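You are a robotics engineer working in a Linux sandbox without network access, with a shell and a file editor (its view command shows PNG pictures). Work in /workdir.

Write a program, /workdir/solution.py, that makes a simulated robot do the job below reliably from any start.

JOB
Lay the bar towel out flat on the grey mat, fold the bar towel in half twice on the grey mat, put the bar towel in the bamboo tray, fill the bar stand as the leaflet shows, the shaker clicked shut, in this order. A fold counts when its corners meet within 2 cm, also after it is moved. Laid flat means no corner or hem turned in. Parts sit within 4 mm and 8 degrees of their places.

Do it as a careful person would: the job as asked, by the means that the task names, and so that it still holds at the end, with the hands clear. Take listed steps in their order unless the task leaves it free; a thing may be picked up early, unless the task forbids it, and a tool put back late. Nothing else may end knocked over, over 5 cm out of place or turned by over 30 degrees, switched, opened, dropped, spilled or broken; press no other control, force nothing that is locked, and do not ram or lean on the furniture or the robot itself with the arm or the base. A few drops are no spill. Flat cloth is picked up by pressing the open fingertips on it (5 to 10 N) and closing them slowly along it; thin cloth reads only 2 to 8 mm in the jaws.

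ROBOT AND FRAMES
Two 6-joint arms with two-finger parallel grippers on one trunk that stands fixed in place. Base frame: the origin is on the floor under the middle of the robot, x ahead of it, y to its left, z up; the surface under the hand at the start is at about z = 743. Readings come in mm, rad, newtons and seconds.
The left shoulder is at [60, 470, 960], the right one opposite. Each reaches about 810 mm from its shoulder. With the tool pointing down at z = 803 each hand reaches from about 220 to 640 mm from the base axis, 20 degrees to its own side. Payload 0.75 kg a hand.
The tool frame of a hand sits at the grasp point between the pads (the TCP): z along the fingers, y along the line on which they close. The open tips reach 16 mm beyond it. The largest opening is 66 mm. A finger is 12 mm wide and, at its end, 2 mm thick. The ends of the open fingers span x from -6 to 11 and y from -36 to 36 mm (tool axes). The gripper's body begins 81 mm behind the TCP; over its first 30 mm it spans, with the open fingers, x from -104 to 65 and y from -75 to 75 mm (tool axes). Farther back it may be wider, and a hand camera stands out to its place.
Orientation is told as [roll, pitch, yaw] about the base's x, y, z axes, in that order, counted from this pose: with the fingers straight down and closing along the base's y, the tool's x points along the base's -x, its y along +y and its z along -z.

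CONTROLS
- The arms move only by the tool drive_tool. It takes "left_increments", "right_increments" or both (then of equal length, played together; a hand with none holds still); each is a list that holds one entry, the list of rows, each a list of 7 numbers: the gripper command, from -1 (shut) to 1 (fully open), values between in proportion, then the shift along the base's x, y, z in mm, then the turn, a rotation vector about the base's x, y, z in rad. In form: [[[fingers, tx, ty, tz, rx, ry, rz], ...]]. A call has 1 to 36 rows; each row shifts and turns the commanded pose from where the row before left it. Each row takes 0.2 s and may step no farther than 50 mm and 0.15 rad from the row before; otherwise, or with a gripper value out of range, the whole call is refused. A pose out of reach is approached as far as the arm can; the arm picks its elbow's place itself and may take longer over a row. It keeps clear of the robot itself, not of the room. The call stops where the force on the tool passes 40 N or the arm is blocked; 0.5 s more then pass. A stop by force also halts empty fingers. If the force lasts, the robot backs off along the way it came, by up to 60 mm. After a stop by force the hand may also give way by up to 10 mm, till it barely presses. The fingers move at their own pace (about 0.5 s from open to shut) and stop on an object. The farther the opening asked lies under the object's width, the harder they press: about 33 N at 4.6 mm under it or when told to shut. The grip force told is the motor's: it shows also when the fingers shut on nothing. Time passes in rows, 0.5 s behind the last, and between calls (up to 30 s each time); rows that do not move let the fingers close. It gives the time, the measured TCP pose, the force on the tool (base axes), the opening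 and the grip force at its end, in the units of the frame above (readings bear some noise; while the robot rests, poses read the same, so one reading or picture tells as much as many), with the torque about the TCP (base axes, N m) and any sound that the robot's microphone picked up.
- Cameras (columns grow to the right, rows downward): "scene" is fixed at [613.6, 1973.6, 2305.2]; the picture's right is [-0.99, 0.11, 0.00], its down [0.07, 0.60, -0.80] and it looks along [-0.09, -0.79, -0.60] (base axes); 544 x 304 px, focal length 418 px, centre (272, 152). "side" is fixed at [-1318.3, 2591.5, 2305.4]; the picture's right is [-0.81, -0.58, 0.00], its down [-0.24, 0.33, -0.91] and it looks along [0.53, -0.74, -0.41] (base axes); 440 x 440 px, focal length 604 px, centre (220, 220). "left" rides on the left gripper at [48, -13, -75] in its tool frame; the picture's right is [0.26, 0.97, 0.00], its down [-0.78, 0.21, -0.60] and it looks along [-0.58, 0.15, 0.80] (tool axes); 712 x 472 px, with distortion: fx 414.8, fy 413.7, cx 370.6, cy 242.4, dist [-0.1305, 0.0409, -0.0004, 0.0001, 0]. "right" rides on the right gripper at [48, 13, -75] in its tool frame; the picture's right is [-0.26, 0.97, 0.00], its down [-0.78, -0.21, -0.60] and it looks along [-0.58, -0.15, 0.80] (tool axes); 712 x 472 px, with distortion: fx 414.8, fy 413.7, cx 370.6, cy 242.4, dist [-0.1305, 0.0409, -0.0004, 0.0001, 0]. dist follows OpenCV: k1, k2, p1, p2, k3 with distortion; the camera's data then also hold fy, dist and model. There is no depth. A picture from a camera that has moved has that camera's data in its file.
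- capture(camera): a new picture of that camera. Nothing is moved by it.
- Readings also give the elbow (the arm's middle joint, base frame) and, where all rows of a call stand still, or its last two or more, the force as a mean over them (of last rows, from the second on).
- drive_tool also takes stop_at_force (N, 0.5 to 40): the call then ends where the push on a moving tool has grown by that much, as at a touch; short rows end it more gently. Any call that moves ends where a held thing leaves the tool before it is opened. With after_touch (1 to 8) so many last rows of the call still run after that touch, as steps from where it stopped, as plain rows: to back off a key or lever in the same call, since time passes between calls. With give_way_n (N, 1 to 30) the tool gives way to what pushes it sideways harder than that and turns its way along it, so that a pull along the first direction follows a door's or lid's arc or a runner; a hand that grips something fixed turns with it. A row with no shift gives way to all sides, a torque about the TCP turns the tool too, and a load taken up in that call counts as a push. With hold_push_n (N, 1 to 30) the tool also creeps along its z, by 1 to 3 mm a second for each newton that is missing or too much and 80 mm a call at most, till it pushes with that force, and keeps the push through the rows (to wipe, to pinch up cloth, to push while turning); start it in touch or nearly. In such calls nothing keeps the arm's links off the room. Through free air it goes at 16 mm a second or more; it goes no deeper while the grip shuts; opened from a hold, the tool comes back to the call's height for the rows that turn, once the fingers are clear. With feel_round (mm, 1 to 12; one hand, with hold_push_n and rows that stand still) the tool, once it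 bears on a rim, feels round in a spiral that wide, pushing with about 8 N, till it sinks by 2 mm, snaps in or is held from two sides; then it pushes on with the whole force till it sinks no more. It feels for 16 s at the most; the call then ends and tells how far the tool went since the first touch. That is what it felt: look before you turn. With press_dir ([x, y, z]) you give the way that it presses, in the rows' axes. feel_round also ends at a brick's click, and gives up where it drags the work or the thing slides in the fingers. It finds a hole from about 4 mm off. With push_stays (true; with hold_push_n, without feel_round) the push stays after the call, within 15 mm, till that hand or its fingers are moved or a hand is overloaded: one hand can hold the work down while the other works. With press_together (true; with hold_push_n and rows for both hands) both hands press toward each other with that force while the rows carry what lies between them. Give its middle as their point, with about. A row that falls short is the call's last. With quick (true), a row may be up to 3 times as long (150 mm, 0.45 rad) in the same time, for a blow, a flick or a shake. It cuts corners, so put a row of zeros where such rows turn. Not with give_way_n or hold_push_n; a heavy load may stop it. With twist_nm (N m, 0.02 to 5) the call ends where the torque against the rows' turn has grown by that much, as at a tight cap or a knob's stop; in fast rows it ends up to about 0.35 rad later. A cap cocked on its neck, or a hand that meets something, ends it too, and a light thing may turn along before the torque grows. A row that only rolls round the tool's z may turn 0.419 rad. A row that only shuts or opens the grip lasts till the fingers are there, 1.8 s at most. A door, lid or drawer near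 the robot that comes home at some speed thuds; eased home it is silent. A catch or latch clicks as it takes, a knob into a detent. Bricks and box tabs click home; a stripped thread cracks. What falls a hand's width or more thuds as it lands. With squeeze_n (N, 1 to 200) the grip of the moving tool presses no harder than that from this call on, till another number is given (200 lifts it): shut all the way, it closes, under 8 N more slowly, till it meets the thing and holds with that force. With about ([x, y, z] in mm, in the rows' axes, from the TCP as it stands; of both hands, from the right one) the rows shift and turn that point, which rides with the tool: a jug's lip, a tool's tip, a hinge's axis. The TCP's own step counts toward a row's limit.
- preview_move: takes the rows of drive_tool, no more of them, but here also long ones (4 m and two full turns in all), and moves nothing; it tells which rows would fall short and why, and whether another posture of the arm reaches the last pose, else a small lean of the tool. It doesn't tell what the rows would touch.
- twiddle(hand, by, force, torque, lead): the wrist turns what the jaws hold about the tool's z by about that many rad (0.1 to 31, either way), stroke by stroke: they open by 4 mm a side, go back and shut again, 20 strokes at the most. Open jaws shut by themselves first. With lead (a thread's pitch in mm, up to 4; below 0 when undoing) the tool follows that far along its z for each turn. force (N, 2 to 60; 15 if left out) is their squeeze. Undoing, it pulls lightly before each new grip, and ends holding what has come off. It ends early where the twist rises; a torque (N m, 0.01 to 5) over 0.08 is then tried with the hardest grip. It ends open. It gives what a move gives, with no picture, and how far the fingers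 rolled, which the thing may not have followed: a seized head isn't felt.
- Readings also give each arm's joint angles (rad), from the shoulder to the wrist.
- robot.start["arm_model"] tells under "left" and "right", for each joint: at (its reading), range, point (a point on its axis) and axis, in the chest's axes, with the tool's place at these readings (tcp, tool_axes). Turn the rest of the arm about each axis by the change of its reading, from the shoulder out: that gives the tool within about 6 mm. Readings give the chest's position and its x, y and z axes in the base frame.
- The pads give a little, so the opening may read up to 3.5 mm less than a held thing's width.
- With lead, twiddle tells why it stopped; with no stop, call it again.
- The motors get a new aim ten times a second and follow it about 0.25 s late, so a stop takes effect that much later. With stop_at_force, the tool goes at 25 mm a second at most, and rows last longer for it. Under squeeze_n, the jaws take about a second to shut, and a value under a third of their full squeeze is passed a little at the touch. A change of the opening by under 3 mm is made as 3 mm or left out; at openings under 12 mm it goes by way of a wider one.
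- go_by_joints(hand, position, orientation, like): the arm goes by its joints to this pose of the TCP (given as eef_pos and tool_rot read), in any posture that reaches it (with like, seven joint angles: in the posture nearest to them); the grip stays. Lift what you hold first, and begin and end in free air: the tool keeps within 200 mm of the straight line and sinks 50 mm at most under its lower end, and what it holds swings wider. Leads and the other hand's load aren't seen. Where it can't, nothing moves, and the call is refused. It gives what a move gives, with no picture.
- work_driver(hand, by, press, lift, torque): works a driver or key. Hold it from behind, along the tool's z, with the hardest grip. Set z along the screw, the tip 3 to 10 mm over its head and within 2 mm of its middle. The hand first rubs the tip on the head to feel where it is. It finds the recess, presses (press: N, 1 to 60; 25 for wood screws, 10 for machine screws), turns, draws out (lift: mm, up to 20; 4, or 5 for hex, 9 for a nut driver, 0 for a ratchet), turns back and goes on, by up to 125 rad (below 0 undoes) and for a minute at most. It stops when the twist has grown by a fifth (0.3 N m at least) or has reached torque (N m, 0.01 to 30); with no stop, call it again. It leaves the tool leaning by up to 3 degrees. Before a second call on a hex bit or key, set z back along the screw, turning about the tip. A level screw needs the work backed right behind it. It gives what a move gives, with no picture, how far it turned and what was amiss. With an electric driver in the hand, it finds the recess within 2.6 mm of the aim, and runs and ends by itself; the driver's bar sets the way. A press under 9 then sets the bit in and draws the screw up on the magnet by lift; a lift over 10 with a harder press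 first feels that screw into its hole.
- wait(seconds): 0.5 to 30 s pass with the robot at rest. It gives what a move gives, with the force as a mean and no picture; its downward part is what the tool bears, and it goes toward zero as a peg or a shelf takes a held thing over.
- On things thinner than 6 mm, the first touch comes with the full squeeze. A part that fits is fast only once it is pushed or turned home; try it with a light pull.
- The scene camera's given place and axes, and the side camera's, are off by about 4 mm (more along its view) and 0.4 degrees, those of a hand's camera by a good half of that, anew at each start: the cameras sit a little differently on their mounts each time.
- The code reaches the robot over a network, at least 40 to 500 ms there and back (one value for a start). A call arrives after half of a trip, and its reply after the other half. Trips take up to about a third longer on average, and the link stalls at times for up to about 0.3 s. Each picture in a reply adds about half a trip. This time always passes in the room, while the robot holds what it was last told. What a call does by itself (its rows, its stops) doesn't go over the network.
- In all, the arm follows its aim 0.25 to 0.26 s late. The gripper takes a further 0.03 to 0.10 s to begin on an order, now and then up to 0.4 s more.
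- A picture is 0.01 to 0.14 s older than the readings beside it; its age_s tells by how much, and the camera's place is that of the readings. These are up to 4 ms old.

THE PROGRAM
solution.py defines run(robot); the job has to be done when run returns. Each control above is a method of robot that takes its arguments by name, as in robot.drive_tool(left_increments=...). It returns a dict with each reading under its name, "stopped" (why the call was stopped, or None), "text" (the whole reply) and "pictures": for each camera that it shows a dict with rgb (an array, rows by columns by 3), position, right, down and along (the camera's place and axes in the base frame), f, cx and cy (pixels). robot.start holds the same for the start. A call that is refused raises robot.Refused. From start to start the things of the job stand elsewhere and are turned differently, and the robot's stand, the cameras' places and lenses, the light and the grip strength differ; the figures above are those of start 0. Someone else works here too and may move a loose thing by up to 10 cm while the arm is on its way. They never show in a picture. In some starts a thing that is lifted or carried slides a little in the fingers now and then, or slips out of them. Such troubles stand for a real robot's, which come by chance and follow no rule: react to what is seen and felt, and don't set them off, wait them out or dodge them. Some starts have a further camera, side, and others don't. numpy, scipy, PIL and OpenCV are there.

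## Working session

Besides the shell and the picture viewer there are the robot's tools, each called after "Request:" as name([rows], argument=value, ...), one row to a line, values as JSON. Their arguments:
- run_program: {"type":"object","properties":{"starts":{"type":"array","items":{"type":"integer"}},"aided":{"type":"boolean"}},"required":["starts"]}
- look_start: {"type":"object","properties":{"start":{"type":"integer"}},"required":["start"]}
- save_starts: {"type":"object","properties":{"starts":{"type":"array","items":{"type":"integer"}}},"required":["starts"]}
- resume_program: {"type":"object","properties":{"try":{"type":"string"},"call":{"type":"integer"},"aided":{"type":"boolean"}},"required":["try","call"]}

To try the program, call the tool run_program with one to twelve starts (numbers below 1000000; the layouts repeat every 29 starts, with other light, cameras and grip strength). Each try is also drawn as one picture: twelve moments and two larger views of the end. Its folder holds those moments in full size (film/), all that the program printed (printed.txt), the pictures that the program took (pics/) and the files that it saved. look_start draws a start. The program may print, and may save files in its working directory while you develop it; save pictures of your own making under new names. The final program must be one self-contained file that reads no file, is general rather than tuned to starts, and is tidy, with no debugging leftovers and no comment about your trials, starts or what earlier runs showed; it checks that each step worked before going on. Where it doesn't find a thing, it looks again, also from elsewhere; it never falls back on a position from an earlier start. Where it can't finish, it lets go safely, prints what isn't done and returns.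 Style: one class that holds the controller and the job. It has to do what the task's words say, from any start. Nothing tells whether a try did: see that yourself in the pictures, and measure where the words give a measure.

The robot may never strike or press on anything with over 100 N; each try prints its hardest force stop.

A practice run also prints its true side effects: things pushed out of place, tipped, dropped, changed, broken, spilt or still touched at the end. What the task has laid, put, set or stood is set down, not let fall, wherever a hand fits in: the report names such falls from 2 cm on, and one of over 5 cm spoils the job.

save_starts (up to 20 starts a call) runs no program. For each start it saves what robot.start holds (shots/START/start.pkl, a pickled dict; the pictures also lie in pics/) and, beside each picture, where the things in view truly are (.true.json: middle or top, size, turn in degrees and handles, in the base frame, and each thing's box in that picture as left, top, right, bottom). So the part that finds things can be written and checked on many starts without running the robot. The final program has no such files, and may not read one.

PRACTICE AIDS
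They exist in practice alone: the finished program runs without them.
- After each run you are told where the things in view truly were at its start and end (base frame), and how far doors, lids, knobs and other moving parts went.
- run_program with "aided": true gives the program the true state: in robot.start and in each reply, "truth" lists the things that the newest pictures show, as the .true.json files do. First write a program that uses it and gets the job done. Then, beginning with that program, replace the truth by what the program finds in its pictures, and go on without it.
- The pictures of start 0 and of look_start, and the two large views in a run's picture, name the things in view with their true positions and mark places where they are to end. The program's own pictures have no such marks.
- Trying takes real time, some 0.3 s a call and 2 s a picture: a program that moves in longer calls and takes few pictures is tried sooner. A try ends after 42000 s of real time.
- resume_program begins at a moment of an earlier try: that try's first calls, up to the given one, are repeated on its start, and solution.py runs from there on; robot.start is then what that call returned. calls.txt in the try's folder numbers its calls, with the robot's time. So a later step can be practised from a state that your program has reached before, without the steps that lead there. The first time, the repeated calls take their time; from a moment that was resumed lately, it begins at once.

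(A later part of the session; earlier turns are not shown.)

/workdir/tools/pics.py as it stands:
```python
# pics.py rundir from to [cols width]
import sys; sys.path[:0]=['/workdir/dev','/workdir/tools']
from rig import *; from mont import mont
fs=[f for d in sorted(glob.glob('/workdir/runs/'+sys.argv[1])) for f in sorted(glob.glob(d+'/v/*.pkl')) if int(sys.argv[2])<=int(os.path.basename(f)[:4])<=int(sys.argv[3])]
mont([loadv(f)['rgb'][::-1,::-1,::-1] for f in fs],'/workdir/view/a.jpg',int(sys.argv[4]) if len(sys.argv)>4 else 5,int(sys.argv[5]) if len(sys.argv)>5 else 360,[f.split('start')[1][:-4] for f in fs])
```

Request:
run_program(starts=[16,12,5], aided=true)

```text
start 16: the program ran to its end; ended at 92 s after 76 calls; force stops 0; side effects: bar towel is still touched; picture: runs/007_start16/film.png
truly, at the start (base frame, mm): bar towel middle [637.0, -445.0, 764.0], its own corners [[690.0, -508.0, 741.0], [737.0, -447.0, 741.0], [686.0, -374.0, 741.0], [603.0, -541.0, 741.0]], 20% lying open; grey mat top [456.0, -30.0, 743.0], turned -90.0 degrees; towel tray top [396.0, -410.0, 746.0], turned -88.0 degrees; bamboo bar stand middle [570.0, 348.0, 755.0], turned -85.0 degrees; gold shaker tin middle [422.0, 498.0, 790.0], turned 27.0 degrees; gold jigger middle [288.0, 229.0, 777.0], turned 23.0 degrees; small bitters bottle middle [410.0, 276.0, 785.0], turned -48.0 degrees; wooden muddler middle [383.0, 361.0, 802.0], turned -112.0 degrees; gold strainer dome middle [305.0, 320.0, 764.0], turned -143.0 degrees; gold shaker cap middle [438.0, 417.0, 751.0], turned 154.0 degrees; bamboo tray middle [396.0, -410.0, 751.0], turned -88.0 degrees
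truly, at the end (base frame, mm): bar towel middle [450.0, 12.0, 1043.0], its own corners [[451.0, 34.0, 1235.0], [383.0, 6.0, 1043.0], [472.0, 5.0, 831.0], [465.0, 69.0, 910.0]], 11% lying open; grey mat top [456.0, -30.0, 743.0], turned -90.0 degrees; towel tray top [396.0, -410.0, 746.0], turned -88.0 degrees; bamboo bar stand middle [570.0, 348.0, 755.0], turned -85.0 degrees; gold shaker tin middle [422.0, 498.0, 790.0], turned 27.0 degrees; gold jigger middle [288.0, 229.0, 777.0], turned 23.0 degrees; small bitters bottle middle [410.0, 276.0, 785.0], turned -48.0 degrees; wooden muddler middle [383.0, 361.0, 802.0], turned -112.0 degrees; gold strainer dome middle [305.0, 320.0, 764.0], turned -143.0 degrees; gold shaker cap middle [438.0, 417.0, 751.0], turned 154.0 degrees; bamboo tray middle [396.0, -410.0, 751.0], turned -88.0 degrees

start 12: the program ran to its end; ended at 97 s after 76 calls; force stops 0; side effects: bar towel is still touched; picture: runs/007_start12/film.png
truly, at the start (base frame, mm): bar towel middle [618.0, -342.0, 762.0], its own corners [[626.0, -412.0, 741.0], [721.0, -370.0, 745.0], [711.0, -289.0, 757.0], [519.0, -365.0, 741.0]], 18% lying open; grey mat top [406.0, 20.0, 743.0], turned -90.0 degrees; towel tray top [343.0, -411.0, 746.0], turned -89.0 degrees; bamboo bar stand middle [589.0, 363.0, 755.0], turned -87.0 degrees; gold shaker tin middle [474.0, 308.0, 790.0], turned -176.0 degrees; gold jigger middle [275.0, 578.0, 777.0], turned 95.0 degrees; small bitters bottle middle [359.0, 334.0, 785.0], turned 52.0 degrees; wooden muddler middle [289.0, 446.0, 802.0], turned -124.0 degrees; gold strainer dome middle [389.0, 466.0, 764.0], turned 32.0 degrees; gold shaker cap middle [304.0, 512.0, 751.0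], turned -111.0 degrees
truly, at the end (base frame, mm): bar towel middle [438.0, 11.0, 1053.0], its own corners [[426.0, 28.0, 1224.0], [497.0, -2.0, 1011.0], [407.0, 35.0, 844.0], [398.0, 11.0, 944.0]], 9% lying open; grey mat top [406.0, 20.0, 743.0], turned -90.0 degrees; towel tray top [343.0, -411.0, 746.0], turned -89.0 degrees; bamboo bar stand middle [589.0, 363.0, 755.0], turned -87.0 degrees; gold shaker tin middle [474.0, 308.0, 790.0], turned -176.0 degrees; gold jigger middle [275.0, 578.0, 777.0], turned 95.0 degrees; small bitters bottle middle [359.0, 334.0, 785.0], turned 52.0 degrees; wooden muddler middle [289.0, 446.0, 802.0], turned -124.0 degrees; gold strainer dome middle [389.0, 466.0, 764.0], turned 32.0 degrees; gold shaker cap middle [304.0, 512.0, 751.0], turned -111.0 degrees; bamboo tray middle [343.0, -411.0, 751.0], turned -89.0 degrees

start 5: the program ran to its end; ended at 100 s after 76 calls; force stops 0; side effects: bar towel is still touched; picture: runs/007_start5/film.png
truly, at the start (base frame, mm): bar towel middle [648.0, -414.0, 763.0], its own corners [[668.0, -487.0, 741.0], [753.0, -436.0, 752.0], [682.0, -336.0, 747.0], [584.0, -461.0, 741.0]], 17% lying open; grey mat top [456.0, -30.0, 743.0], turned -90.0 degrees; towel tray top [393.0, -449.0, 746.0], turned -91.0 degrees; bamboo bar stand middle [605.0, 335.0, 755.0], turned 99.0 degrees; gold shaker tin middle [467.0, 451.0, 790.0], turned -12.0 degrees; gold jigger middle [337.0, 256.0, 777.0], turned -60.0 degrees; small bitters bottle middle [395.0, 447.0, 785.0], turned 121.0 degrees; wooden muddler middle [410.0, 381.0, 802.0], turned -84.0 degrees; gold strainer dome middle [499.0, 337.0, 764.0], turned -81.0 degrees; gold shaker cap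 middle [308.0, 390.0, 751.0], turned 180.0 degrees; bamboo tray middle [393.0, -449.0, 751.0], turned -91.0 degrees
truly, at the end (base frame, mm): bar towel middle [412.0, 18.0, 1092.0], its own corners [[428.0, 37.0, 1235.0], [468.0, -43.0, 1064.0], [422.0, -22.0, 882.0], [422.0, 85.0, 986.0]], 13% lying open; grey mat top [456.0, -30.0, 743.0], turned -90.0 degrees; towel tray top [393.0, -449.0, 746.0], turned -91.0 degrees; bamboo bar stand middle [605.0, 335.0, 755.0], turned 99.0 degrees; gold shaker tin middle [467.0, 451.0, 790.0], turned -12.0 degrees; gold jigger middle [337.0, 256.0, 777.0], turned -60.0 degrees; small bitters bottle middle [395.0, 447.0, 785.0], turned 121.0 degrees; wooden muddler middle [410.0, 381.0, 802.0], turned -84.0 degrees; gold strainer dome middle [499.0, 337.0, 764.0], turned -81.0 degrees; gold shaker cap middle [308.0, 390.0, 751.0], turned 180.0 degrees; bamboo tray middle [393.0, -449.0, 751.0], turned -91.0 degrees
```

```bash
cd /workdir; cat runs/007*/out.txt; python3 tools/pics.py '007*' 55 999 6 320
```

```text
[54] MARK cal t 65.9
[60]    TRUE [[383, -2, 948], [474, -23, 1041], [472, 42, 1200], [426, -88, 1127]] 0.14 1268.0 
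[66] gap 1.7 [384.3  -2.4 967.5] [ 1.   0.4  2.   0.  -0.8 -0.1]
[66]    TRUE [[384, -13, 942], [475, -26, 1041], [466, 47, 1204], [426, -87, 1127]] 0.14 1268.0 
[71]    TRUE [[421, 31, 1220], [424, -31, 1002], [427, 54, 840], [407, 57, 945]] 0.1 1266.0 
[71] MARK hang t 93.2
[71] [ 0.9  0.2  1.1  0.   0.8 -0.1] [ 0.9 -0.4  2.7 -0.  -0.5 -0. ]
[73]    TRUE [[423, 28, 1227], [399, -42, 1014], [447, 24, 847], [429, 44, 951]] 0.09 1272.0 
[75]    TRUE [[426, 28, 1223], [498, -3, 1011], [412, 37, 844], [401, 14, 944]] 0.09 1267.0 
[54] MARK cal t 63.9
[60]    TRUE [[475, -24, 980], [513, -4, 1161], [432, 31, 1199], [478, -27, 1153]] 0.11 1291.0 
[66] gap 0.7 [476.9 -24.  999.2] [ 0.9  0.5  1.7 -0.  -0.6 -0. ]
[66]    TRUE [[491, -48, 985], [513, -3, 1159], [433, 31, 1199], [478, -30, 1153]] 0.11 1291.0 
[71]    TRUE [[453, 26, 1224], [377, 66, 1040], [422, 25, 820], [467, 40, 898]] 0.11 1255.0 
[71] MARK hang t 87.7
[71] [ 0.9  0.2  1.1 -0.   0.7  0. ] [ 0.9 -0.4  2.7  0.  -0.6  0. ]
[73]    TRUE [[449, 23, 1239], [398, 60, 1044], [455, -19, 835], [491, 12, 914]] 0.11 1270.0 
[75]    TRUE [[451, 33, 1235], [388, 7, 1042], [483, 9, 831], [478, 67, 911]] 0.11 1266.0 
[54] MARK cal t 69.5
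[60]    TRUE [[493, -1, 994], [488, -29, 1160], [404, 8, 1199], [451, -54, 1146]] 0.11 1281.0 
[66] gap 1.5 [ 495.6   -2.5 1014.4] [ 0.8  0.5  1.7  0.  -0.5 -0. ]
[66]    TRUE [[501, -4, 996], [492, -27, 1163], [405, 8, 1199], [450, -55, 1146]] 0.11 1281.0 
[71]    TRUE [[427, 36, 1231], [403, -22, 1064], [369, 7, 905], [388, 101, 1008]] 0.15 1295.0 
[71] MARK hang t 95.6
[71] [ 0.9  0.2  1.1  0.   0.8 -0. ] [ 0.9 -0.4  2.7  0.1 -0.6 -0. ]
[73]    TRUE [[429, 40, 1237], [377, -28, 1073], [371, 35, 890], [450, 66, 993]] 0.13 1291.0 
[75]    TRUE [[428, 37, 1235], [475, -44, 1065], [431, -11, 882], [415, 79, 984]] 0.12 1285.0 
```

View /workdir/view/a.jpg

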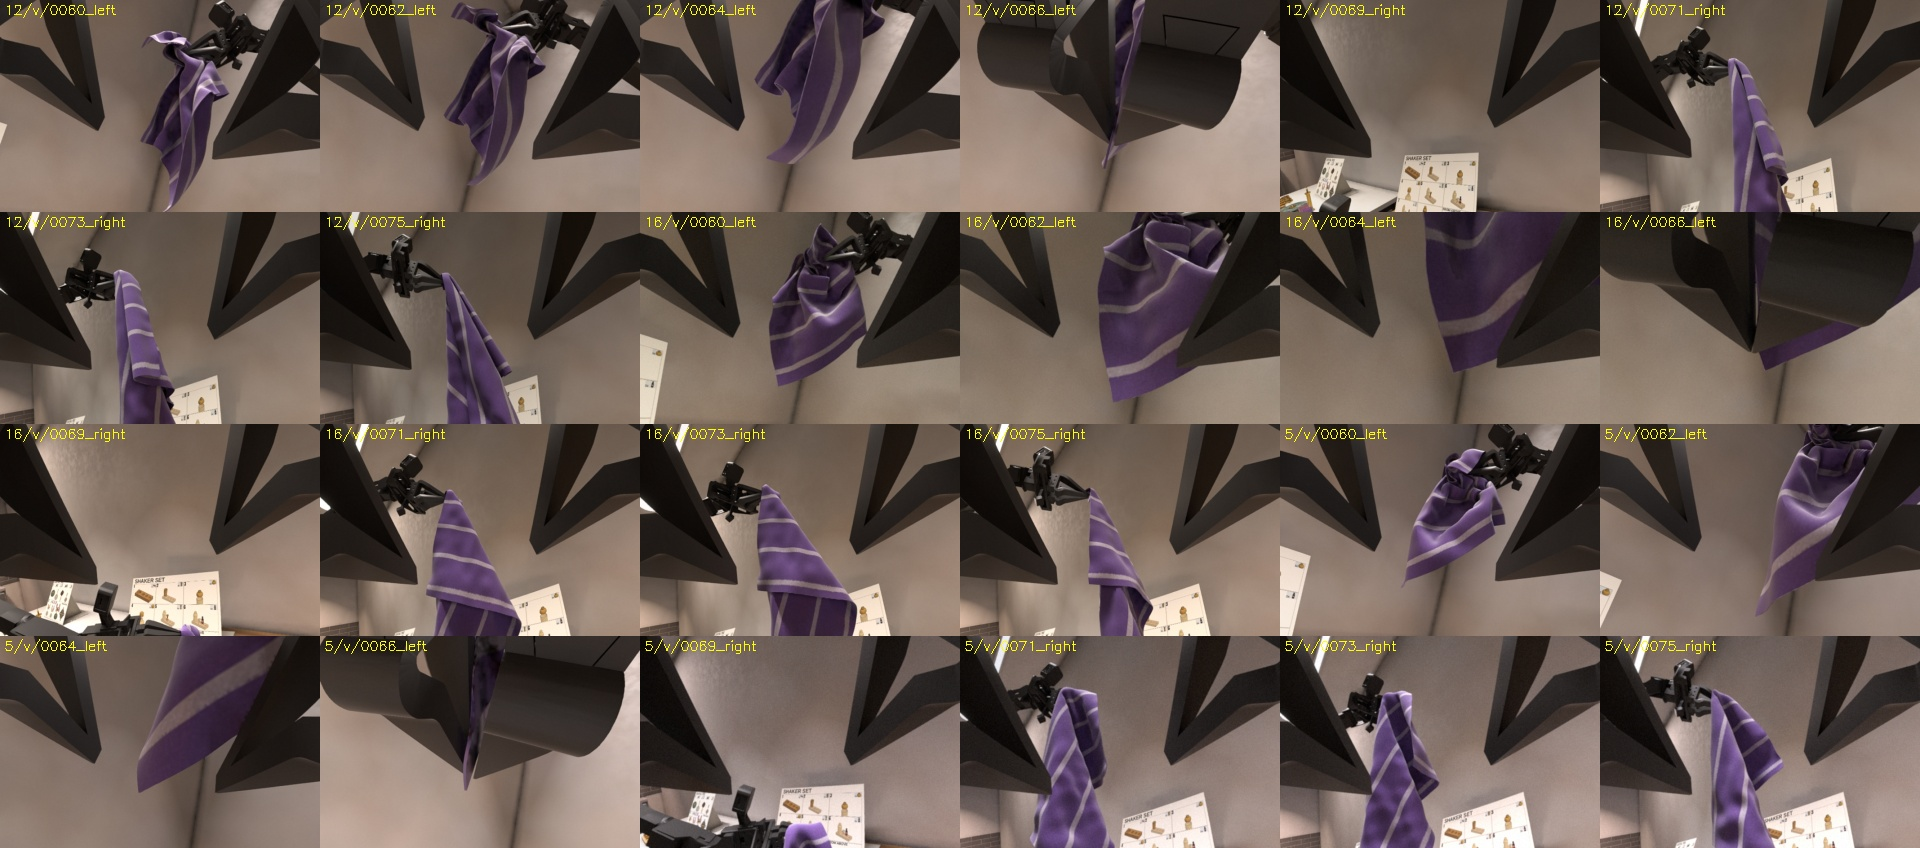

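```bash
cd /workdir && ls && wc -l src/* dev/* tools/* && cat src/00_head.py src/05_funcs.py
```

```text
dev
pics
runs
shots
solution.py
src
start0
tools
view
     32 src/00_head.py
    107 src/05_funcs.py
    219 src/10_arm.py
    179 src/20_calib.py
      4 src/90_main.py
      0 dev/__pycache__
     47 dev/b0.py
    540 dev/job.py
     46 dev/rig.py
     48 dev/v0.py
      7 tools/build.py
     16 tools/mont.py
      5 tools/pics.py
     11 tools/sum.py
   1261 totalwc: dev/__pycache__: Is a directory
```

```bash
cd /workdir && cat src/10_arm.py
```

```text
class Bartender:
    """Controls the two arms and does the job."""

    def __init__(self, robot):
        self.robot = robot
        self.now = robot.start
        self.arm = {hand: self.read_arm(robot.start, hand) for hand in HANDS}
        self.error = {hand: np.zeros(len(ARM_ERROR)) for hand in HANDS}
        self.slack = {hand: np.zeros(6) for hand in HANDS}
        self.opening = {hand: FULL_OPENING for hand in HANDS}
        self.mount = {hand: self.read_mount(robot.start, hand) for hand in HANDS}
        self.finger_shadow = {}
        self.mat = None
        self.mat_yaw = 0.0
        #INIT

    # ------------------------------------------------------------------ kinematics

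    @staticmethod
    def read_arm(start, hand):
        model = start["arm_model"][hand]
        chest = np.array(start["chest position"])
        return {"at": np.array(model["at"])[JOINTS], "range": np.array(model["range"])[JOINTS],
                "points": np.array(model["point"])[JOINTS] + chest, "axes": unit(np.array(model["axis"])[JOINTS]),
                "tcp": np.array(model["tcp"]) + chest,
                "tool": Rotation.from_matrix(np.array(model["tool_axes"]).T).as_matrix()}

    @staticmethod
    def read_pose(reply, hand):
        rotation = Rotation.from_euler("xyz", reply[hand + "_tool_rot"]).as_matrix() @ FINGERS_DOWN
        return np.array(reply[hand + "_eef_pos"], float), rotation

    def read_mount(self, start, hand):
        picture = start["pictures"][hand]
        position, rotation = self.read_pose(start, hand)
        axes = Rotation.from_matrix(np.c_[picture["right"], picture["down"], picture["along"]]).as_matrix()
        return rotation.T @ (picture["position"] - position), rotation.T @ axes

    def chain(self, hand, joints):
        """The arm as its motors tell it: TCP, tool rotation, and a point and the axis of each joint."""
        arm = self.arm[hand]
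        steps = turn(arm["axes"] * (joints - arm["at"])[:, None])
        rotation, shift = np.eye(3), np.zeros(3)
        points, axes = np.empty((6, 3)), np.empty((6, 3))
        for i, step in enumerate(steps):
            points[i] = rotation @ arm["points"][i] + shift
            axes[i] = rotation @ arm["axes"][i]
            rotation = rotation @ step
            shift = points[i] - rotation @ arm["points"][i]
        return rotation @ arm["tcp"] + shift, rotation @ arm["tool"], points, axes

    def weight_torque(self, hand, joints):
        _, rotation, points, axes = self.chain(hand, joints)
        centres = np.array([points[1:3].mean(0), points[[2, 4]].mean(0), points[4] + rotation @ [10, 0, 80]])
        borne = np.array([0.8, 0.7, 0.8]) * (np.arange(6)[:, None] <= [1, 2, 5])
        lever = borne @ centres - borne.sum(1)[:, None] * points
        return 9.81e-3 * (lever[:, 0] * axes[:, 1] - lever[:, 1] * axes[:, 0])

    def invert(self, hand, pose, joints):
        """Refine joint angles at which the chain nearly takes a pose."""
        for _ in range(2):
            position, rotation, points, axes = self.chain(hand, joints)
            miss = np.r_[(pose[0] - position) / 300, turn_vector(pose[1] @ rotation.T)]
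            jacobian = np.c_[np.cross(axes, position - points) / 300, axes]
            joints = joints + np.linalg.solve(jacobian @ jacobian.T + 2e-3 * np.eye(6), jacobian @ miss)
        return joints

    def joints(self, hand):
        return self.invert(hand, self.read_pose(self.now, hand), np.array(self.now[hand + "_joint angles"])[JOINTS])

    def true_pose(self, hand, joints, error=None, torque=None):
        error = self.error[hand] if error is None else error
        torque = self.weight_torque(hand, joints) if torque is None else torque
        position, rotation, _, _ = self.chain(hand, joints + error[:6] + error[6:12] * torque)
        return position + error[12:], rotation

    def pose(self, hand):
        return self.true_pose(hand, self.joints(hand))

    def tip(self, hand):
        position, rotation = self.pose(hand)
        return position + rotation @ TIP

    def shoulder(self, hand):
        return self.arm[hand]["points"][1]

    def outward(self, hand, point):
        """Heading from a hand's shoulder to a point."""
        return bearing(np.asarray(point)[:2] - self.shoulder(hand)[:2])

    def posture(self, hand, pose, near=None):
        """Closed-form joint angles with the elbow up, and the forearm rolled least or nearest to given angles."""
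        arm = self.arm[hand]
        shoulder, elbow, wrist = arm["points"][[1, 2, 4]]
        upper, lower = norm(elbow - shoulder), norm(wrist - elbow)

        def arm_angles(span):
            length = norm(span)
            lift = np.arccos((upper ** 2 + length ** 2 - lower ** 2) / (2 * upper * length))
            bend = np.arccos((length ** 2 - upper ** 2 - lower ** 2) / (2 * upper * lower))
            return np.array([arm["axes"][0, 2] * bearing(span), np.arccos(span[2] / length) - lift, bend])

        span = pose[0] - norm(arm["tcp"] - wrist) * pose[1][:, 2] - shoulder
        if not 130 < norm(span) < upper + lower - 7:
            return None
        joints = np.r_[arm["at"][:3] + arm_angles(span) - arm_angles(wrist - shoulder), 0, 0, 0]
        _, rotation, _, axes = self.chain(hand, joints)
        frame = np.c_[axes[3], axes[4], np.cross(axes[3], axes[4])]
        m = frame.T @ pose[1] @ rotation.T @ frame
        roll, pitch, spin = np.arctan2(m[1, 0], -m[2, 0]), np.arccos(min(m[0, 0], 1)), np.arctan2(m[0, 1], m[0, 2])
        if abs(wrap(roll - (0 if near is None else near[3]))) > np.pi / 2:
            roll, pitch, spin = wrap(roll + np.pi), -pitch, wrap(spin + np.pi)
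        joints[3:] = roll, pitch, spin * np.sign(axes[3] @ axes[5])
        return joints

    def reach(self, hand, pose, near=None):
        """Joint readings at which the hand truly takes a pose, or None if it cannot with ease."""
        error = self.error[hand]
        joints = self.posture(hand, (pose[0] - error[12:], pose[1]), near)
        low, high = (self.arm[hand]["range"] + [0.1, -0.1]).T
        if joints is None or (joints < low).any() or (joints > high).any():
            return None
        exact = self.invert(hand, (pose[0] - error[12:], pose[1]), joints)
        return exact - error[:6] - error[6:12] * self.weight_torque(hand, exact)

    # ------------------------------------------------------------------ motion

    def gap(self, hand):
        return self.now[hand + "_finger_gap"]

    def force(self, hand):
        return np.array(self.now.get(hand + "_mean force", self.now[hand + "_contact_force"]))

    def drive(self, steps, openings=None, **options):
        """Send rows of (shift, turn) for one or both hands. Tells why they were stopped, if they were."""
        rows = {}
        for hand, step in steps.items():
            wanted = np.broadcast_to((openings or {}).get(hand, self.opening[hand]), len(step))
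            rows[hand] = np.c_[np.clip(wanted / FULL_OPENING * 2 - 1, -1, 1), step]
            self.opening[hand] = float(wanted[-1])
        for first in range(0, max(map(len, rows.values())), 36):
            batch = {hand + "_increments": [row[first:first + 36].tolist()] for hand, row in rows.items()}
            self.now = self.robot.drive_tool(**batch, **options)
            if self.now["stopped"]:
                break
        return self.now["stopped"]

    def aim_of(self, hand, joints):
        """The commanded pose that holds the joints there, against their friction and the arm's weight."""
        return self.chain(hand, joints + self.slack[hand] - JOINT_SAG * self.weight_torque(hand, joints))[:2]

    def follow(self, tracks, **options):
        """Lead the joints through equally long lists of angles, taking up their play on the way."""
        steps = {}
        for hand, track in tracks.items():
            last = self.joints(hand)
            aims = [self.aim_of(hand, last)]
            for joints in track:
                taken_up = np.clip((joints - last) / 0.0015, -1, 1) * 2 * JOINT_PLAY
                self.slack[hand] = np.clip(self.slack[hand] + taken_up, -JOINT_PLAY, JOINT_PLAY)
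                aims.append(self.aim_of(hand, joints))
                last = joints
            steps[hand] = np.array([np.r_[b[0] - a[0], turn_vector(b[1] @ a[1].T)] for a, b in zip(aims, aims[1:])])
        room = 3 if options.get("quick") else 1
        sizes = [np.maximum(norm(step[:, :3]) / 49, norm(step[:, 3:]) / 0.147) for step in steps.values()]
        pieces = (np.max(sizes, axis=0) / room).astype(int) + 1
        return self.drive({hand: np.repeat(step / pieces[:, None], pieces, axis=0) for hand, step in steps.items()},
                          **options)

    def glide(self, paths, step=35.0, **options):
        """Move hands in straight lines through equally long lists of poses, by about step each row."""
        last = {hand: self.pose(hand) for hand in paths}
        tracks = {hand: [self.joints(hand)] for hand in paths}
        for poses in zip(*paths.values()):
            legs = {hand: (pose[0] - last[hand][0], turn_vector(pose[1] @ last[hand][1].T))
                    for hand, pose in zip(paths, poses)}
            count = int(max(max(norm(shift) / step, norm(spin) / max(0.13, step / 330)) for shift, spin in legs.values())) + 1
            for hand, (shift, spin) in legs.items():
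                for part in np.arange(1, count + 1) / count:
                    pose = last[hand][0] + part * shift, turn(part * spin) @ last[hand][1]
                    joints = self.reach(hand, pose, tracks[hand][-1])
                    if joints is None:
                        raise Trouble(f"the {hand} hand cannot reach {np.round(pose[0])}")
                    tracks[hand].append(joints)
            last = dict(zip(paths, poses))
        return self.follow({hand: track[1:] for hand, track in tracks.items()}, **options)

    def swing(self, goals, **options):
        """Move hands through free air by evenly turning their joints."""
        ends, count = {}, 1
        for hand, pose in goals.items():
            ends[hand] = self.reach(hand, pose)
            if ends[hand] is None:
                raise Trouble(f"the {hand} hand cannot reach {np.round(pose[0])}")
            count = max(count, int(np.abs(ends[hand] - self.joints(hand)).max() / 0.14) + 1,
                        int(norm(pose[0] - self.pose(hand)[0]) / 40) + 1)
        return self.follow({hand: np.linspace(self.joints(hand), end, count + 1)[1:] for hand, end in ends.items()},
                           **options)

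    def settle(self, goals, within=1.5, tries=3):
        """Correct what the soft joints left undone."""
        for _ in range(tries):
            off = {hand: [pose] for hand, pose in goals.items() if norm(self.pose(hand)[0] - pose[0]) > within}
            if not off:
                return
            self.glide(off)

    def shift(self, hands, offset, **options):
        poses = {hand: self.pose(hand) for hand in hands}
        return self.glide({hand: [(pose[0] + offset, pose[1])] for hand, pose in poses.items()}, **options)

    def set_fingers(self, hands, opening, rows=1, **options):
        ramps = {hand: np.linspace(self.gap(hand), opening, rows + 1)[1:] for hand in hands}
        return self.drive({hand: np.zeros((rows, 6)) for hand in hands}, ramps, **options)

    def pause(self, seconds):
        self.now = self.robot.wait(seconds=seconds)
```

```bash
cd /workdir && cat src/20_calib.py src/90_main.py; cat dev/rig.py; cat solution.py; cat tools/build.py tools/pics.py
```

```text
    # ------------------------------------------------------------------ cameras and calibration

    def look(self, hand):
        """A picture from a hand's camera, with the camera's corrected place."""
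        view = dict(self.robot.capture(camera=hand)["pictures"][hand])
        view.update(hand=hand, joints=self.joints(hand), gap=self.gap(hand))
        view["torque"] = self.weight_torque(hand, view["joints"])
        return self.place_view(view)

    def place_view(self, view, error=None):
        position, rotation = view["tool"] = self.true_pose(view["hand"], view["joints"], error, view["torque"])
        eye, axes = self.mount[view["hand"]]
        view.update(eye=position + rotation @ eye, axes=rotation @ axes)
        return view

    def viewing_pose(self, hand, target, rotation, distance, row=-0.25):
        """The pose in which a camera has the target before it; row shifts the target down the picture."""
        eye, axes = self.mount[hand]
        return target - rotation @ (eye + axes @ unit([0.0, row, 1.0]) * distance), rotation

    @staticmethod
    def crests(strength, normals, where):
        """Sub-pixel places and normals of the pixels at which strength peaks across its normal."""
        rows, columns = np.nonzero(where)
        pixels, normal, middle = np.c_[columns, rows].astype(float), normals[where], strength[where]
        before, after = sample(strength, pixels - normal), sample(strength, pixels + normal)
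        peak = (middle > before) & (middle >= after)
        pixels += normal * (0.5 * (before - after) / (before + after - 2 * middle - 1e-6))[:, None]
        return pixels[peak], normal[peak]

    def mat_marks(self, view):
        """Pixels and normals of the mat's border (normal toward the wood) and of its white cross."""
        image = cv2.GaussianBlur(view["rgb"].astype(np.float32), (0, 0), 1.2)
        light = image.mean(2)
        orange = image[..., 0] - image[..., 2]
        warmth = orange / (3 * light + 15)
        grey = ((warmth < 0.075) & (light > 90) & (image[..., 1] > 0.93 * light)).astype(np.float32)

        slope = np.dstack([cv2.Sobel(orange, -1, 1, 0), cv2.Sobel(orange, -1, 0, 1)]) / 8
        border, out = self.crests(norm(slope), unit(slope), norm(slope) > 5)
        keep = ((sample(grey, border - 4 * out) > 0.9) & (sample(grey, border - 9 * out) > 0.9)
                & (sample(warmth, border + 4 * out) > 0.1) & (sample(light, border + 4 * out) > 65))
        border, out = border[keep], out[keep]

        xx, yy, xy = (cv2.Sobel(light, -1, *order) / 4 for order in ((2, 0), (0, 2), (1, 1)))
        ridge = np.hypot((xx - yy) / 2, xy) - (xx + yy) / 2
        cross, over = self.crests(ridge, compass(0.5 * np.arctan2(-2 * xy, yy - xx))[..., :2], (ridge > 1) & (grey > 0))
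        keep = np.ones(len(cross), bool)
        for step in (7, 11):
            beside = np.array([cross - step * over, cross + step * over])
            shade = sample(light, beside)
            keep &= (sample(light, cross) > shade.max(0) + 5) & (np.ptp(shade, axis=0) < 10)
            keep &= sample(grey, beside).min(0) > 0.9
        pixels, normals = np.r_[border, cross[keep]], np.r_[out, over[keep]]
        inside = np.flatnonzero(in_picture(view, pixels, 7))[::5]
        return pixels[inside], normals[inside], inside < len(border)

    def mat_lines(self, view):
        """For each mark: its ray, the mat axis across its line, the line's offset, and its place on the table."""
        if "marks" not in view:
            view["marks"] = self.mat_marks(view)
        pixels, normals, is_border = view["marks"]
        places = on_level(view, pixels, MAT_Z)
        along = unit(on_level(view, pixels + normals[:, ::-1] * [-1, 1], MAT_Z) - places)
        across = np.cross(UP, along) @ turn(self.mat_yaw * UP)
        axis = np.abs(across).argmax(1)
        facing = across[np.arange(len(axis)), axis]
        keep = (np.abs(facing) > 0.95) & (rays(view, pixels)[:, 2] < -0.2)
        offset = is_border * np.sign(facing) * MAT_HALF[axis]
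        return lens_rays(view, pixels)[keep], axis[keep], offset[keep], places[keep]

    def find_mat(self, views):
        """A rough middle of the mat: the place that most marks agree on."""
        _, axis, offset, places = map(np.concatenate, zip(*map(self.mat_lines, views)))
        middle = []
        for i, span in enumerate(((300, 560), (-200, 200))):
            votes = (places[:, i] - offset)[axis == i]
            choices = np.arange(*span, 5.0)
            support = np.exp(-((votes - choices[:, None]) / 25) ** 2).sum(1)
            if support.max() < 30:
                return None
            middle.append(choices[support.argmax()])
        return at_height(middle, MAT_Z)

    def fit_mount(self, hand, views):
        """Find how a camera sits on its hand from the outline of the open fingers."""
        bright = np.percentile([view["rgb"].max(2) for view in views], 70, axis=0).astype(np.float32)
        self.finger_shadow[hand] = grow(bright < 0.6 * np.percentile(bright, 80), 3)
        bright = cv2.GaussianBlur(bright, (0, 0), 1)
        half = views[0]["gap"] / 2
        edges = np.concatenate([(FINGER_EDGES + [0, half, 0]) * [1, side, 1] for side in (-1, 1)])
        cores = np.repeat([[3, -half, 8], [3, half, 8]], len(FINGER_EDGES), axis=0)
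        points = np.linspace(edges[:, 0], edges[:, 1], 12, axis=1)
        eye, axes = self.mount[hand]

        def camera(change):
            return dict(views[0], eye=eye + 3.0 * change[:3], axes=turn(0.004 * change[3:]) @ axes)

        change = np.zeros(6)
        for width, scale in ((40, 10.0), (20, 3.0), (5, 1.0)):
            pixels = project(camera(change), points)
            out = unit(pixels[:, -1] - pixels[:, 0])[:, ::-1] * [-1, 1]
            out *= np.sign(((pixels[:, 0] - project(camera(change), cores)) * out).sum(1))[:, None]
            steps = np.arange(-width, width, 0.25)
            profile = sample(bright, pixels[:, :, None] + steps[:, None] * out[:, None, None])
            found = pixels + steps[(profile[..., 6:] - profile[..., :-6]).argmax(2) + 3][..., None] * out[:, None]
            change = least_squares(lambda c: np.r_[soften(
                ((project(camera(c), points) - found) * out[:, None]).sum(2).ravel(), scale), c], change).x
        self.mount[hand] = camera(change)["eye"], camera(change)["axes"]

    def fit_arms(self, views):
        """Find the arms' errors and the mat's place from pictures of the mat. Tells the share of marks that fit."""
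        size = len(ARM_ERROR)

        def adopt(values):
            self.error = {hand: values[i * size:(i + 1) * size] * ARM_ERROR for i, hand in enumerate(HANDS)}
            self.mat, self.mat_yaw = at_height(values[-3:-1] * 100, MAT_Z), values[-1] * 0.05
            for view in views:
                self.place_view(view)

        def misses(values):
            adopt(values)
            frame, result = turn(self.mat_yaw * UP), []
            for view, (ray, axis, offset) in zip(views, marks):
                eye, ray = (view["eye"] - self.mat) @ frame, ray @ view["axes"].T @ frame
                aside = offset - eye[axis]
                result.append(view["f"] * (ray[np.arange(len(axis)), axis] * eye[2] + ray[:, 2] * aside)
                              / np.hypot(aside, eye[2]))
            return np.concatenate(result)

        values = np.r_[self.error["left"] / ARM_ERROR, self.error["right"] / ARM_ERROR, self.mat[:2] / 100,
                       self.mat_yaw / 0.05]
        for gate, scale in ((70, 15.0), (20, 3.0), (6, 1.5)):
            marks = []
            for view in views:
                ray, axis, offset, places = self.mat_lines(view)
                local = ((places - self.mat) @ turn(self.mat_yaw * UP))[:, :2]
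                near = (np.abs(local[np.arange(len(axis)), axis] - offset) < gate) & (np.abs(local) < MAT_HALF + gate).all(1)
                marks.append((ray[near], axis[near], offset[near]))
            values = least_squares(lambda v: np.r_[0.15 * soften(misses(v), scale), v[:-3], v[-1]], values,
                                   max_nfev=12).x
        fits = np.abs(misses(values)) < 2
        return fits.sum() / max(len(fits), 50 * len(views))

    def resting_pose(self, hand):
        return np.array([330.0, SIDE[hand] * 330.0, 1010.0]), attitude(-SIDE[hand] * 0.7, 0.1)

    def calibrate(self):
        """Look at the mat from many sides to learn where the hands truly are."""
        for y, lean in ((170, -0.1), (260, 0.2), (130, -0.3)):
            self.swing({hand: (np.array([340.0, SIDE[hand] * y, 1010.0]), attitude(-SIDE[hand] * 0.9, lean))
                        for hand in HANDS})
            self.mat = self.find_mat([self.look(hand) for hand in HANDS])
            if self.mat is not None:
                break
        else:
            raise Trouble("the grey mat is not to be seen")
        # Hand places from the mat's middle (ahead, outward, up), the view's heading beside it, and the lean.
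        stations = ((-140, 250, 200, 0.0, 0.0), (-130, 430, 220, 0.0, 0.1), (0, 400, 200, 0.1, 0.0),
                    (110, 400, 220, 0.0, 0.0), (100, 270, 200, -0.2, 0.0), (0, 270, 290, 0.2, -0.2),
                    (20, 130, 200, -0.6, 0.0), (-40, 150, 190, 0.0, 0.5), (-120, 100, 260, 0.4, -0.1),
                    (-150, 20, 170, 0.3, 0.1), (-60, 50, 90, 0.0, 0.3), (-110, 150, 260, -0.2, 0.4))
        views = []
        for rise in (0, 30):
            for hand in HANDS:
                self.swing({OTHER[hand]: self.resting_pose(OTHER[hand])})
                for x, y, z, aside, lean in stations:
                    position = self.mat + [x, SIDE[hand] * y, z + rise]
                    heading = bearing(self.mat - position) + SIDE[hand] * aside
                    poses = [(position, attitude(heading, lean + more)) for more in (0, 0.2, 0.4)]
                    poses = [pose for pose in poses if self.reach(hand, pose) is not None]
                    if poses:
                        self.swing({hand: poses[0]})
                        views.append(self.look(hand))
                self.fit_mount(hand, [view for view in views if view["hand"] == hand])
            if self.fit_arms(views) > 0.7:
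                return
        raise Trouble("the arms could not be calibrated on the mat")


def run(robot):
    Bartender(robot).work()
import os
os.environ['OMP_NUM_THREADS']='1'; os.environ['OPENBLAS_NUM_THREADS']='1'
import sys,pickle,time,traceback,re,glob
from job import *
cv2.setNumThreads(1)
np.set_printoptions(precision=1,suppress=True,linewidth=220)
class Tap:
    def __init__(s,robot,rig): s._r=robot; s._g=rig; s.start=robot.start; s.Refused=robot.Refused
    def __getattr__(s,n):
        def f(**k):
            t=time.time(); o=getattr(s._r,n)(**k); g=s._g; g.n+=1
            if o.get('truth'): g.truth.update({x['name']:x for x in o['truth']})
            if n!='capture' and 'time' in o:
                hs=[h for h in HANDS if h+'_increments' in k]
                snd=[l for l in o['text'].split('\n') if re.search('sound|heard|click|thud|short|felt|feel',l)]
                print(g.n,n,{a:b for a,b in k.items() if 'incr' not in a},'t',o['time'],'real',round(time.time()-t),*[(h[0],len(k[h+'_increments'][0]),o[h+'_eef_pos'],o[h+'_contact_force'],o[h+'_finger_gap']) for h in hs],o['stopped'] or '',snd or '',file=g.calls,flush=True)
            return o
        return f
class Rig(Bartender):
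    def __init__(s,robot,state=None):
        s.n=0; s.truth={x['name']:x for x in robot.start.get('truth',[])}
        s.out=open('out.txt','w'); s.calls=open('moves.txt','w'); os.makedirs('v',exist_ok=True)
        s.start_no=int(re.search(r'start(\d+)',os.getcwd()).group(1))
        if state:
            s.__dict__.update(pickle.load(open(state,'rb'))); s.robot=Tap(robot,s); s.now=robot.start if 'left_eef_pos' in robot.start else s.now
        else: super().__init__(Tap(robot,s))
    def say(s,*a): print(f'[{s.n}]',*[np.round(x,2) if isinstance(x,float) else x for x in a],file=s.out,flush=True)
    def state(s): return {k:v for k,v in s.__dict__.items() if k not in('robot','out','calls')}
    def mark(s,name):
        pickle.dump(s.state(),open(f'state_{s.n}_{name}.pkl','wb')); s.say('MARK',name,'t',s.now.get('time'))
    def look(s,hand):
        v=super().look(hand); w={k:x for k,x in v.items() if k!='rgb'}; w['png']=cv2.imencode('.jpg',v['rgb'][...,::-1],[1,97,cv2.IMWRITE_JPEG_SAMPLING_FACTOR,cv2.IMWRITE_JPEG_SAMPLING_FACTOR_444])[1]; w['truth']=dict(s.truth)
        pickle.dump(w,open(f'v/{s.n:04d}_{hand}.pkl','wb')); v['n']=s.n; return v
    def corners(s): return np.array(s.truth['bar towel']['own_corners'])
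    def tw(s):
        t=s.truth.get('bar towel')
        if t: s.say('   TRUE',np.array(t['own_corners']).astype(int).tolist(),t['lies_open'],t['top_z'],{k:v for k,v in t.items() if k not in('name','centre','corners','own_corners','lies_open','top_z','box')} or '')
def loadv(f):
    v=pickle.load(open(f,'rb')); v['rgb']=cv2.imdecode(v['png'],1)[...,::-1].copy(); v['file']=f; v['n']=int(os.path.basename(f)[:4]); return v
class Off(Bartender):
    def __init__(s,f):
        if os.path.isdir(f): f=sorted(glob.glob(f+'/state_*.pkl'),key=os.path.getmtime)[-1]
        s.__dict__.update(pickle.load(open(f,'rb')))
    def say(s,*a): print(*a)
    def tw(s): pass
    def mark(s,n): pass
import sys; sys.path.insert(0,'/workdir/dev')
from rig import *
def run(robot):
    b=Rig(robot)
    try: main(b)
    except Exception: b.say(traceback.format_exc()[-500:])
def main(b):
    b.calibrate()
    b.swing({h:b.resting_pose(h) for h in HANDS}); b.mark('cal')
    b.swing({'left':(np.array([300,150,1020.]),attitude(-.95,1.3))})
    c=np.array(b.truth['bar towel']['centre']); R=attitude(b.outward('right',c),0.35)
    b.swing({'right':(at_height(c,880),R)}); b.glide({'right':[(at_height(c,785),R)]}); b.set_fingers(['right'],0)
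    H=np.array([430,-30,1240.])
    b.glide({'right':[(at_height(c-[40,0,0],1100),attitude(0.2,0.8)),(H,attitude(b.outward('right',H),1.05))]},step=45)
    b.look('left'); b.tw()
    def air(h,c,lean=1.5):
        R=attitude(b.outward(h,c),lean); 
        b.swing({h:(c-R[:,2]*90,R)}); b.look(h)
        b.glide({h:[(c+R[:,2]*0,R)]}); b.look(h); b.set_fingers([h],0); b.look(h); b.say('gap',b.gap(h),b.pose(h)[0],b.joints(h)); b.tw()
    cs=b.corners(); i=cs[:,2].argmin(); air('left',cs[i]+[0,0,18])
    b.set_fingers(['right'],66); 
    b.swing({'right':(np.array([300,-180,1180.]),attitude(.88,1.0))}); b.look('right')
    H=np.array([430,30,1250.]); hd=b.outward('left',H)
    b.swing({'left':(H,attitude(hd,1.1)),'right':(np.array([270,-185,1020.]),attitude(.93,1.4))}); b.look('right'); b.tw(); b.mark('hang')
    b.say(b.joints('left'),b.joints('right'))
    for d in (-.4,.4):
        b.glide({'left':[(H,attitude(hd+d,1.2))]}); b.look('right'); b.tw()
    b.robot.capture(camera='scene')
import glob,sys,re
s=''.join(open(f).read() for f in sorted(glob.glob('/workdir/src/*.py')))
s=s.replace('        #INIT\n','')
open('/workdir/dev/job.py','w').write(s)
if len(sys.argv)>1:
    s=re.sub(r'(?m)^.*#DBG\n','',s)
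    open(sys.argv[1],'w').write(s)
# pics.py rundir from to [cols width]
import sys; sys.path[:0]=['/workdir/dev','/workdir/tools']
from rig import *; from mont import mont
fs=[f for d in sorted(glob.glob('/workdir/runs/'+sys.argv[1])) for f in sorted(glob.glob(d+'/v/*.pkl')) if int(sys.argv[2])<=int(os.path.basename(f)[:4])<=int(sys.argv[3])]
mont([loadv(f)['rgb'][::-1,::-1,::-1] for f in fs],'/workdir/view/a.jpg',int(sys.argv[4]) if len(sys.argv)>4 else 5,int(sys.argv[5]) if len(sys.argv)>5 else 360,[f.split('start')[1][:-4] for f in fs])
```

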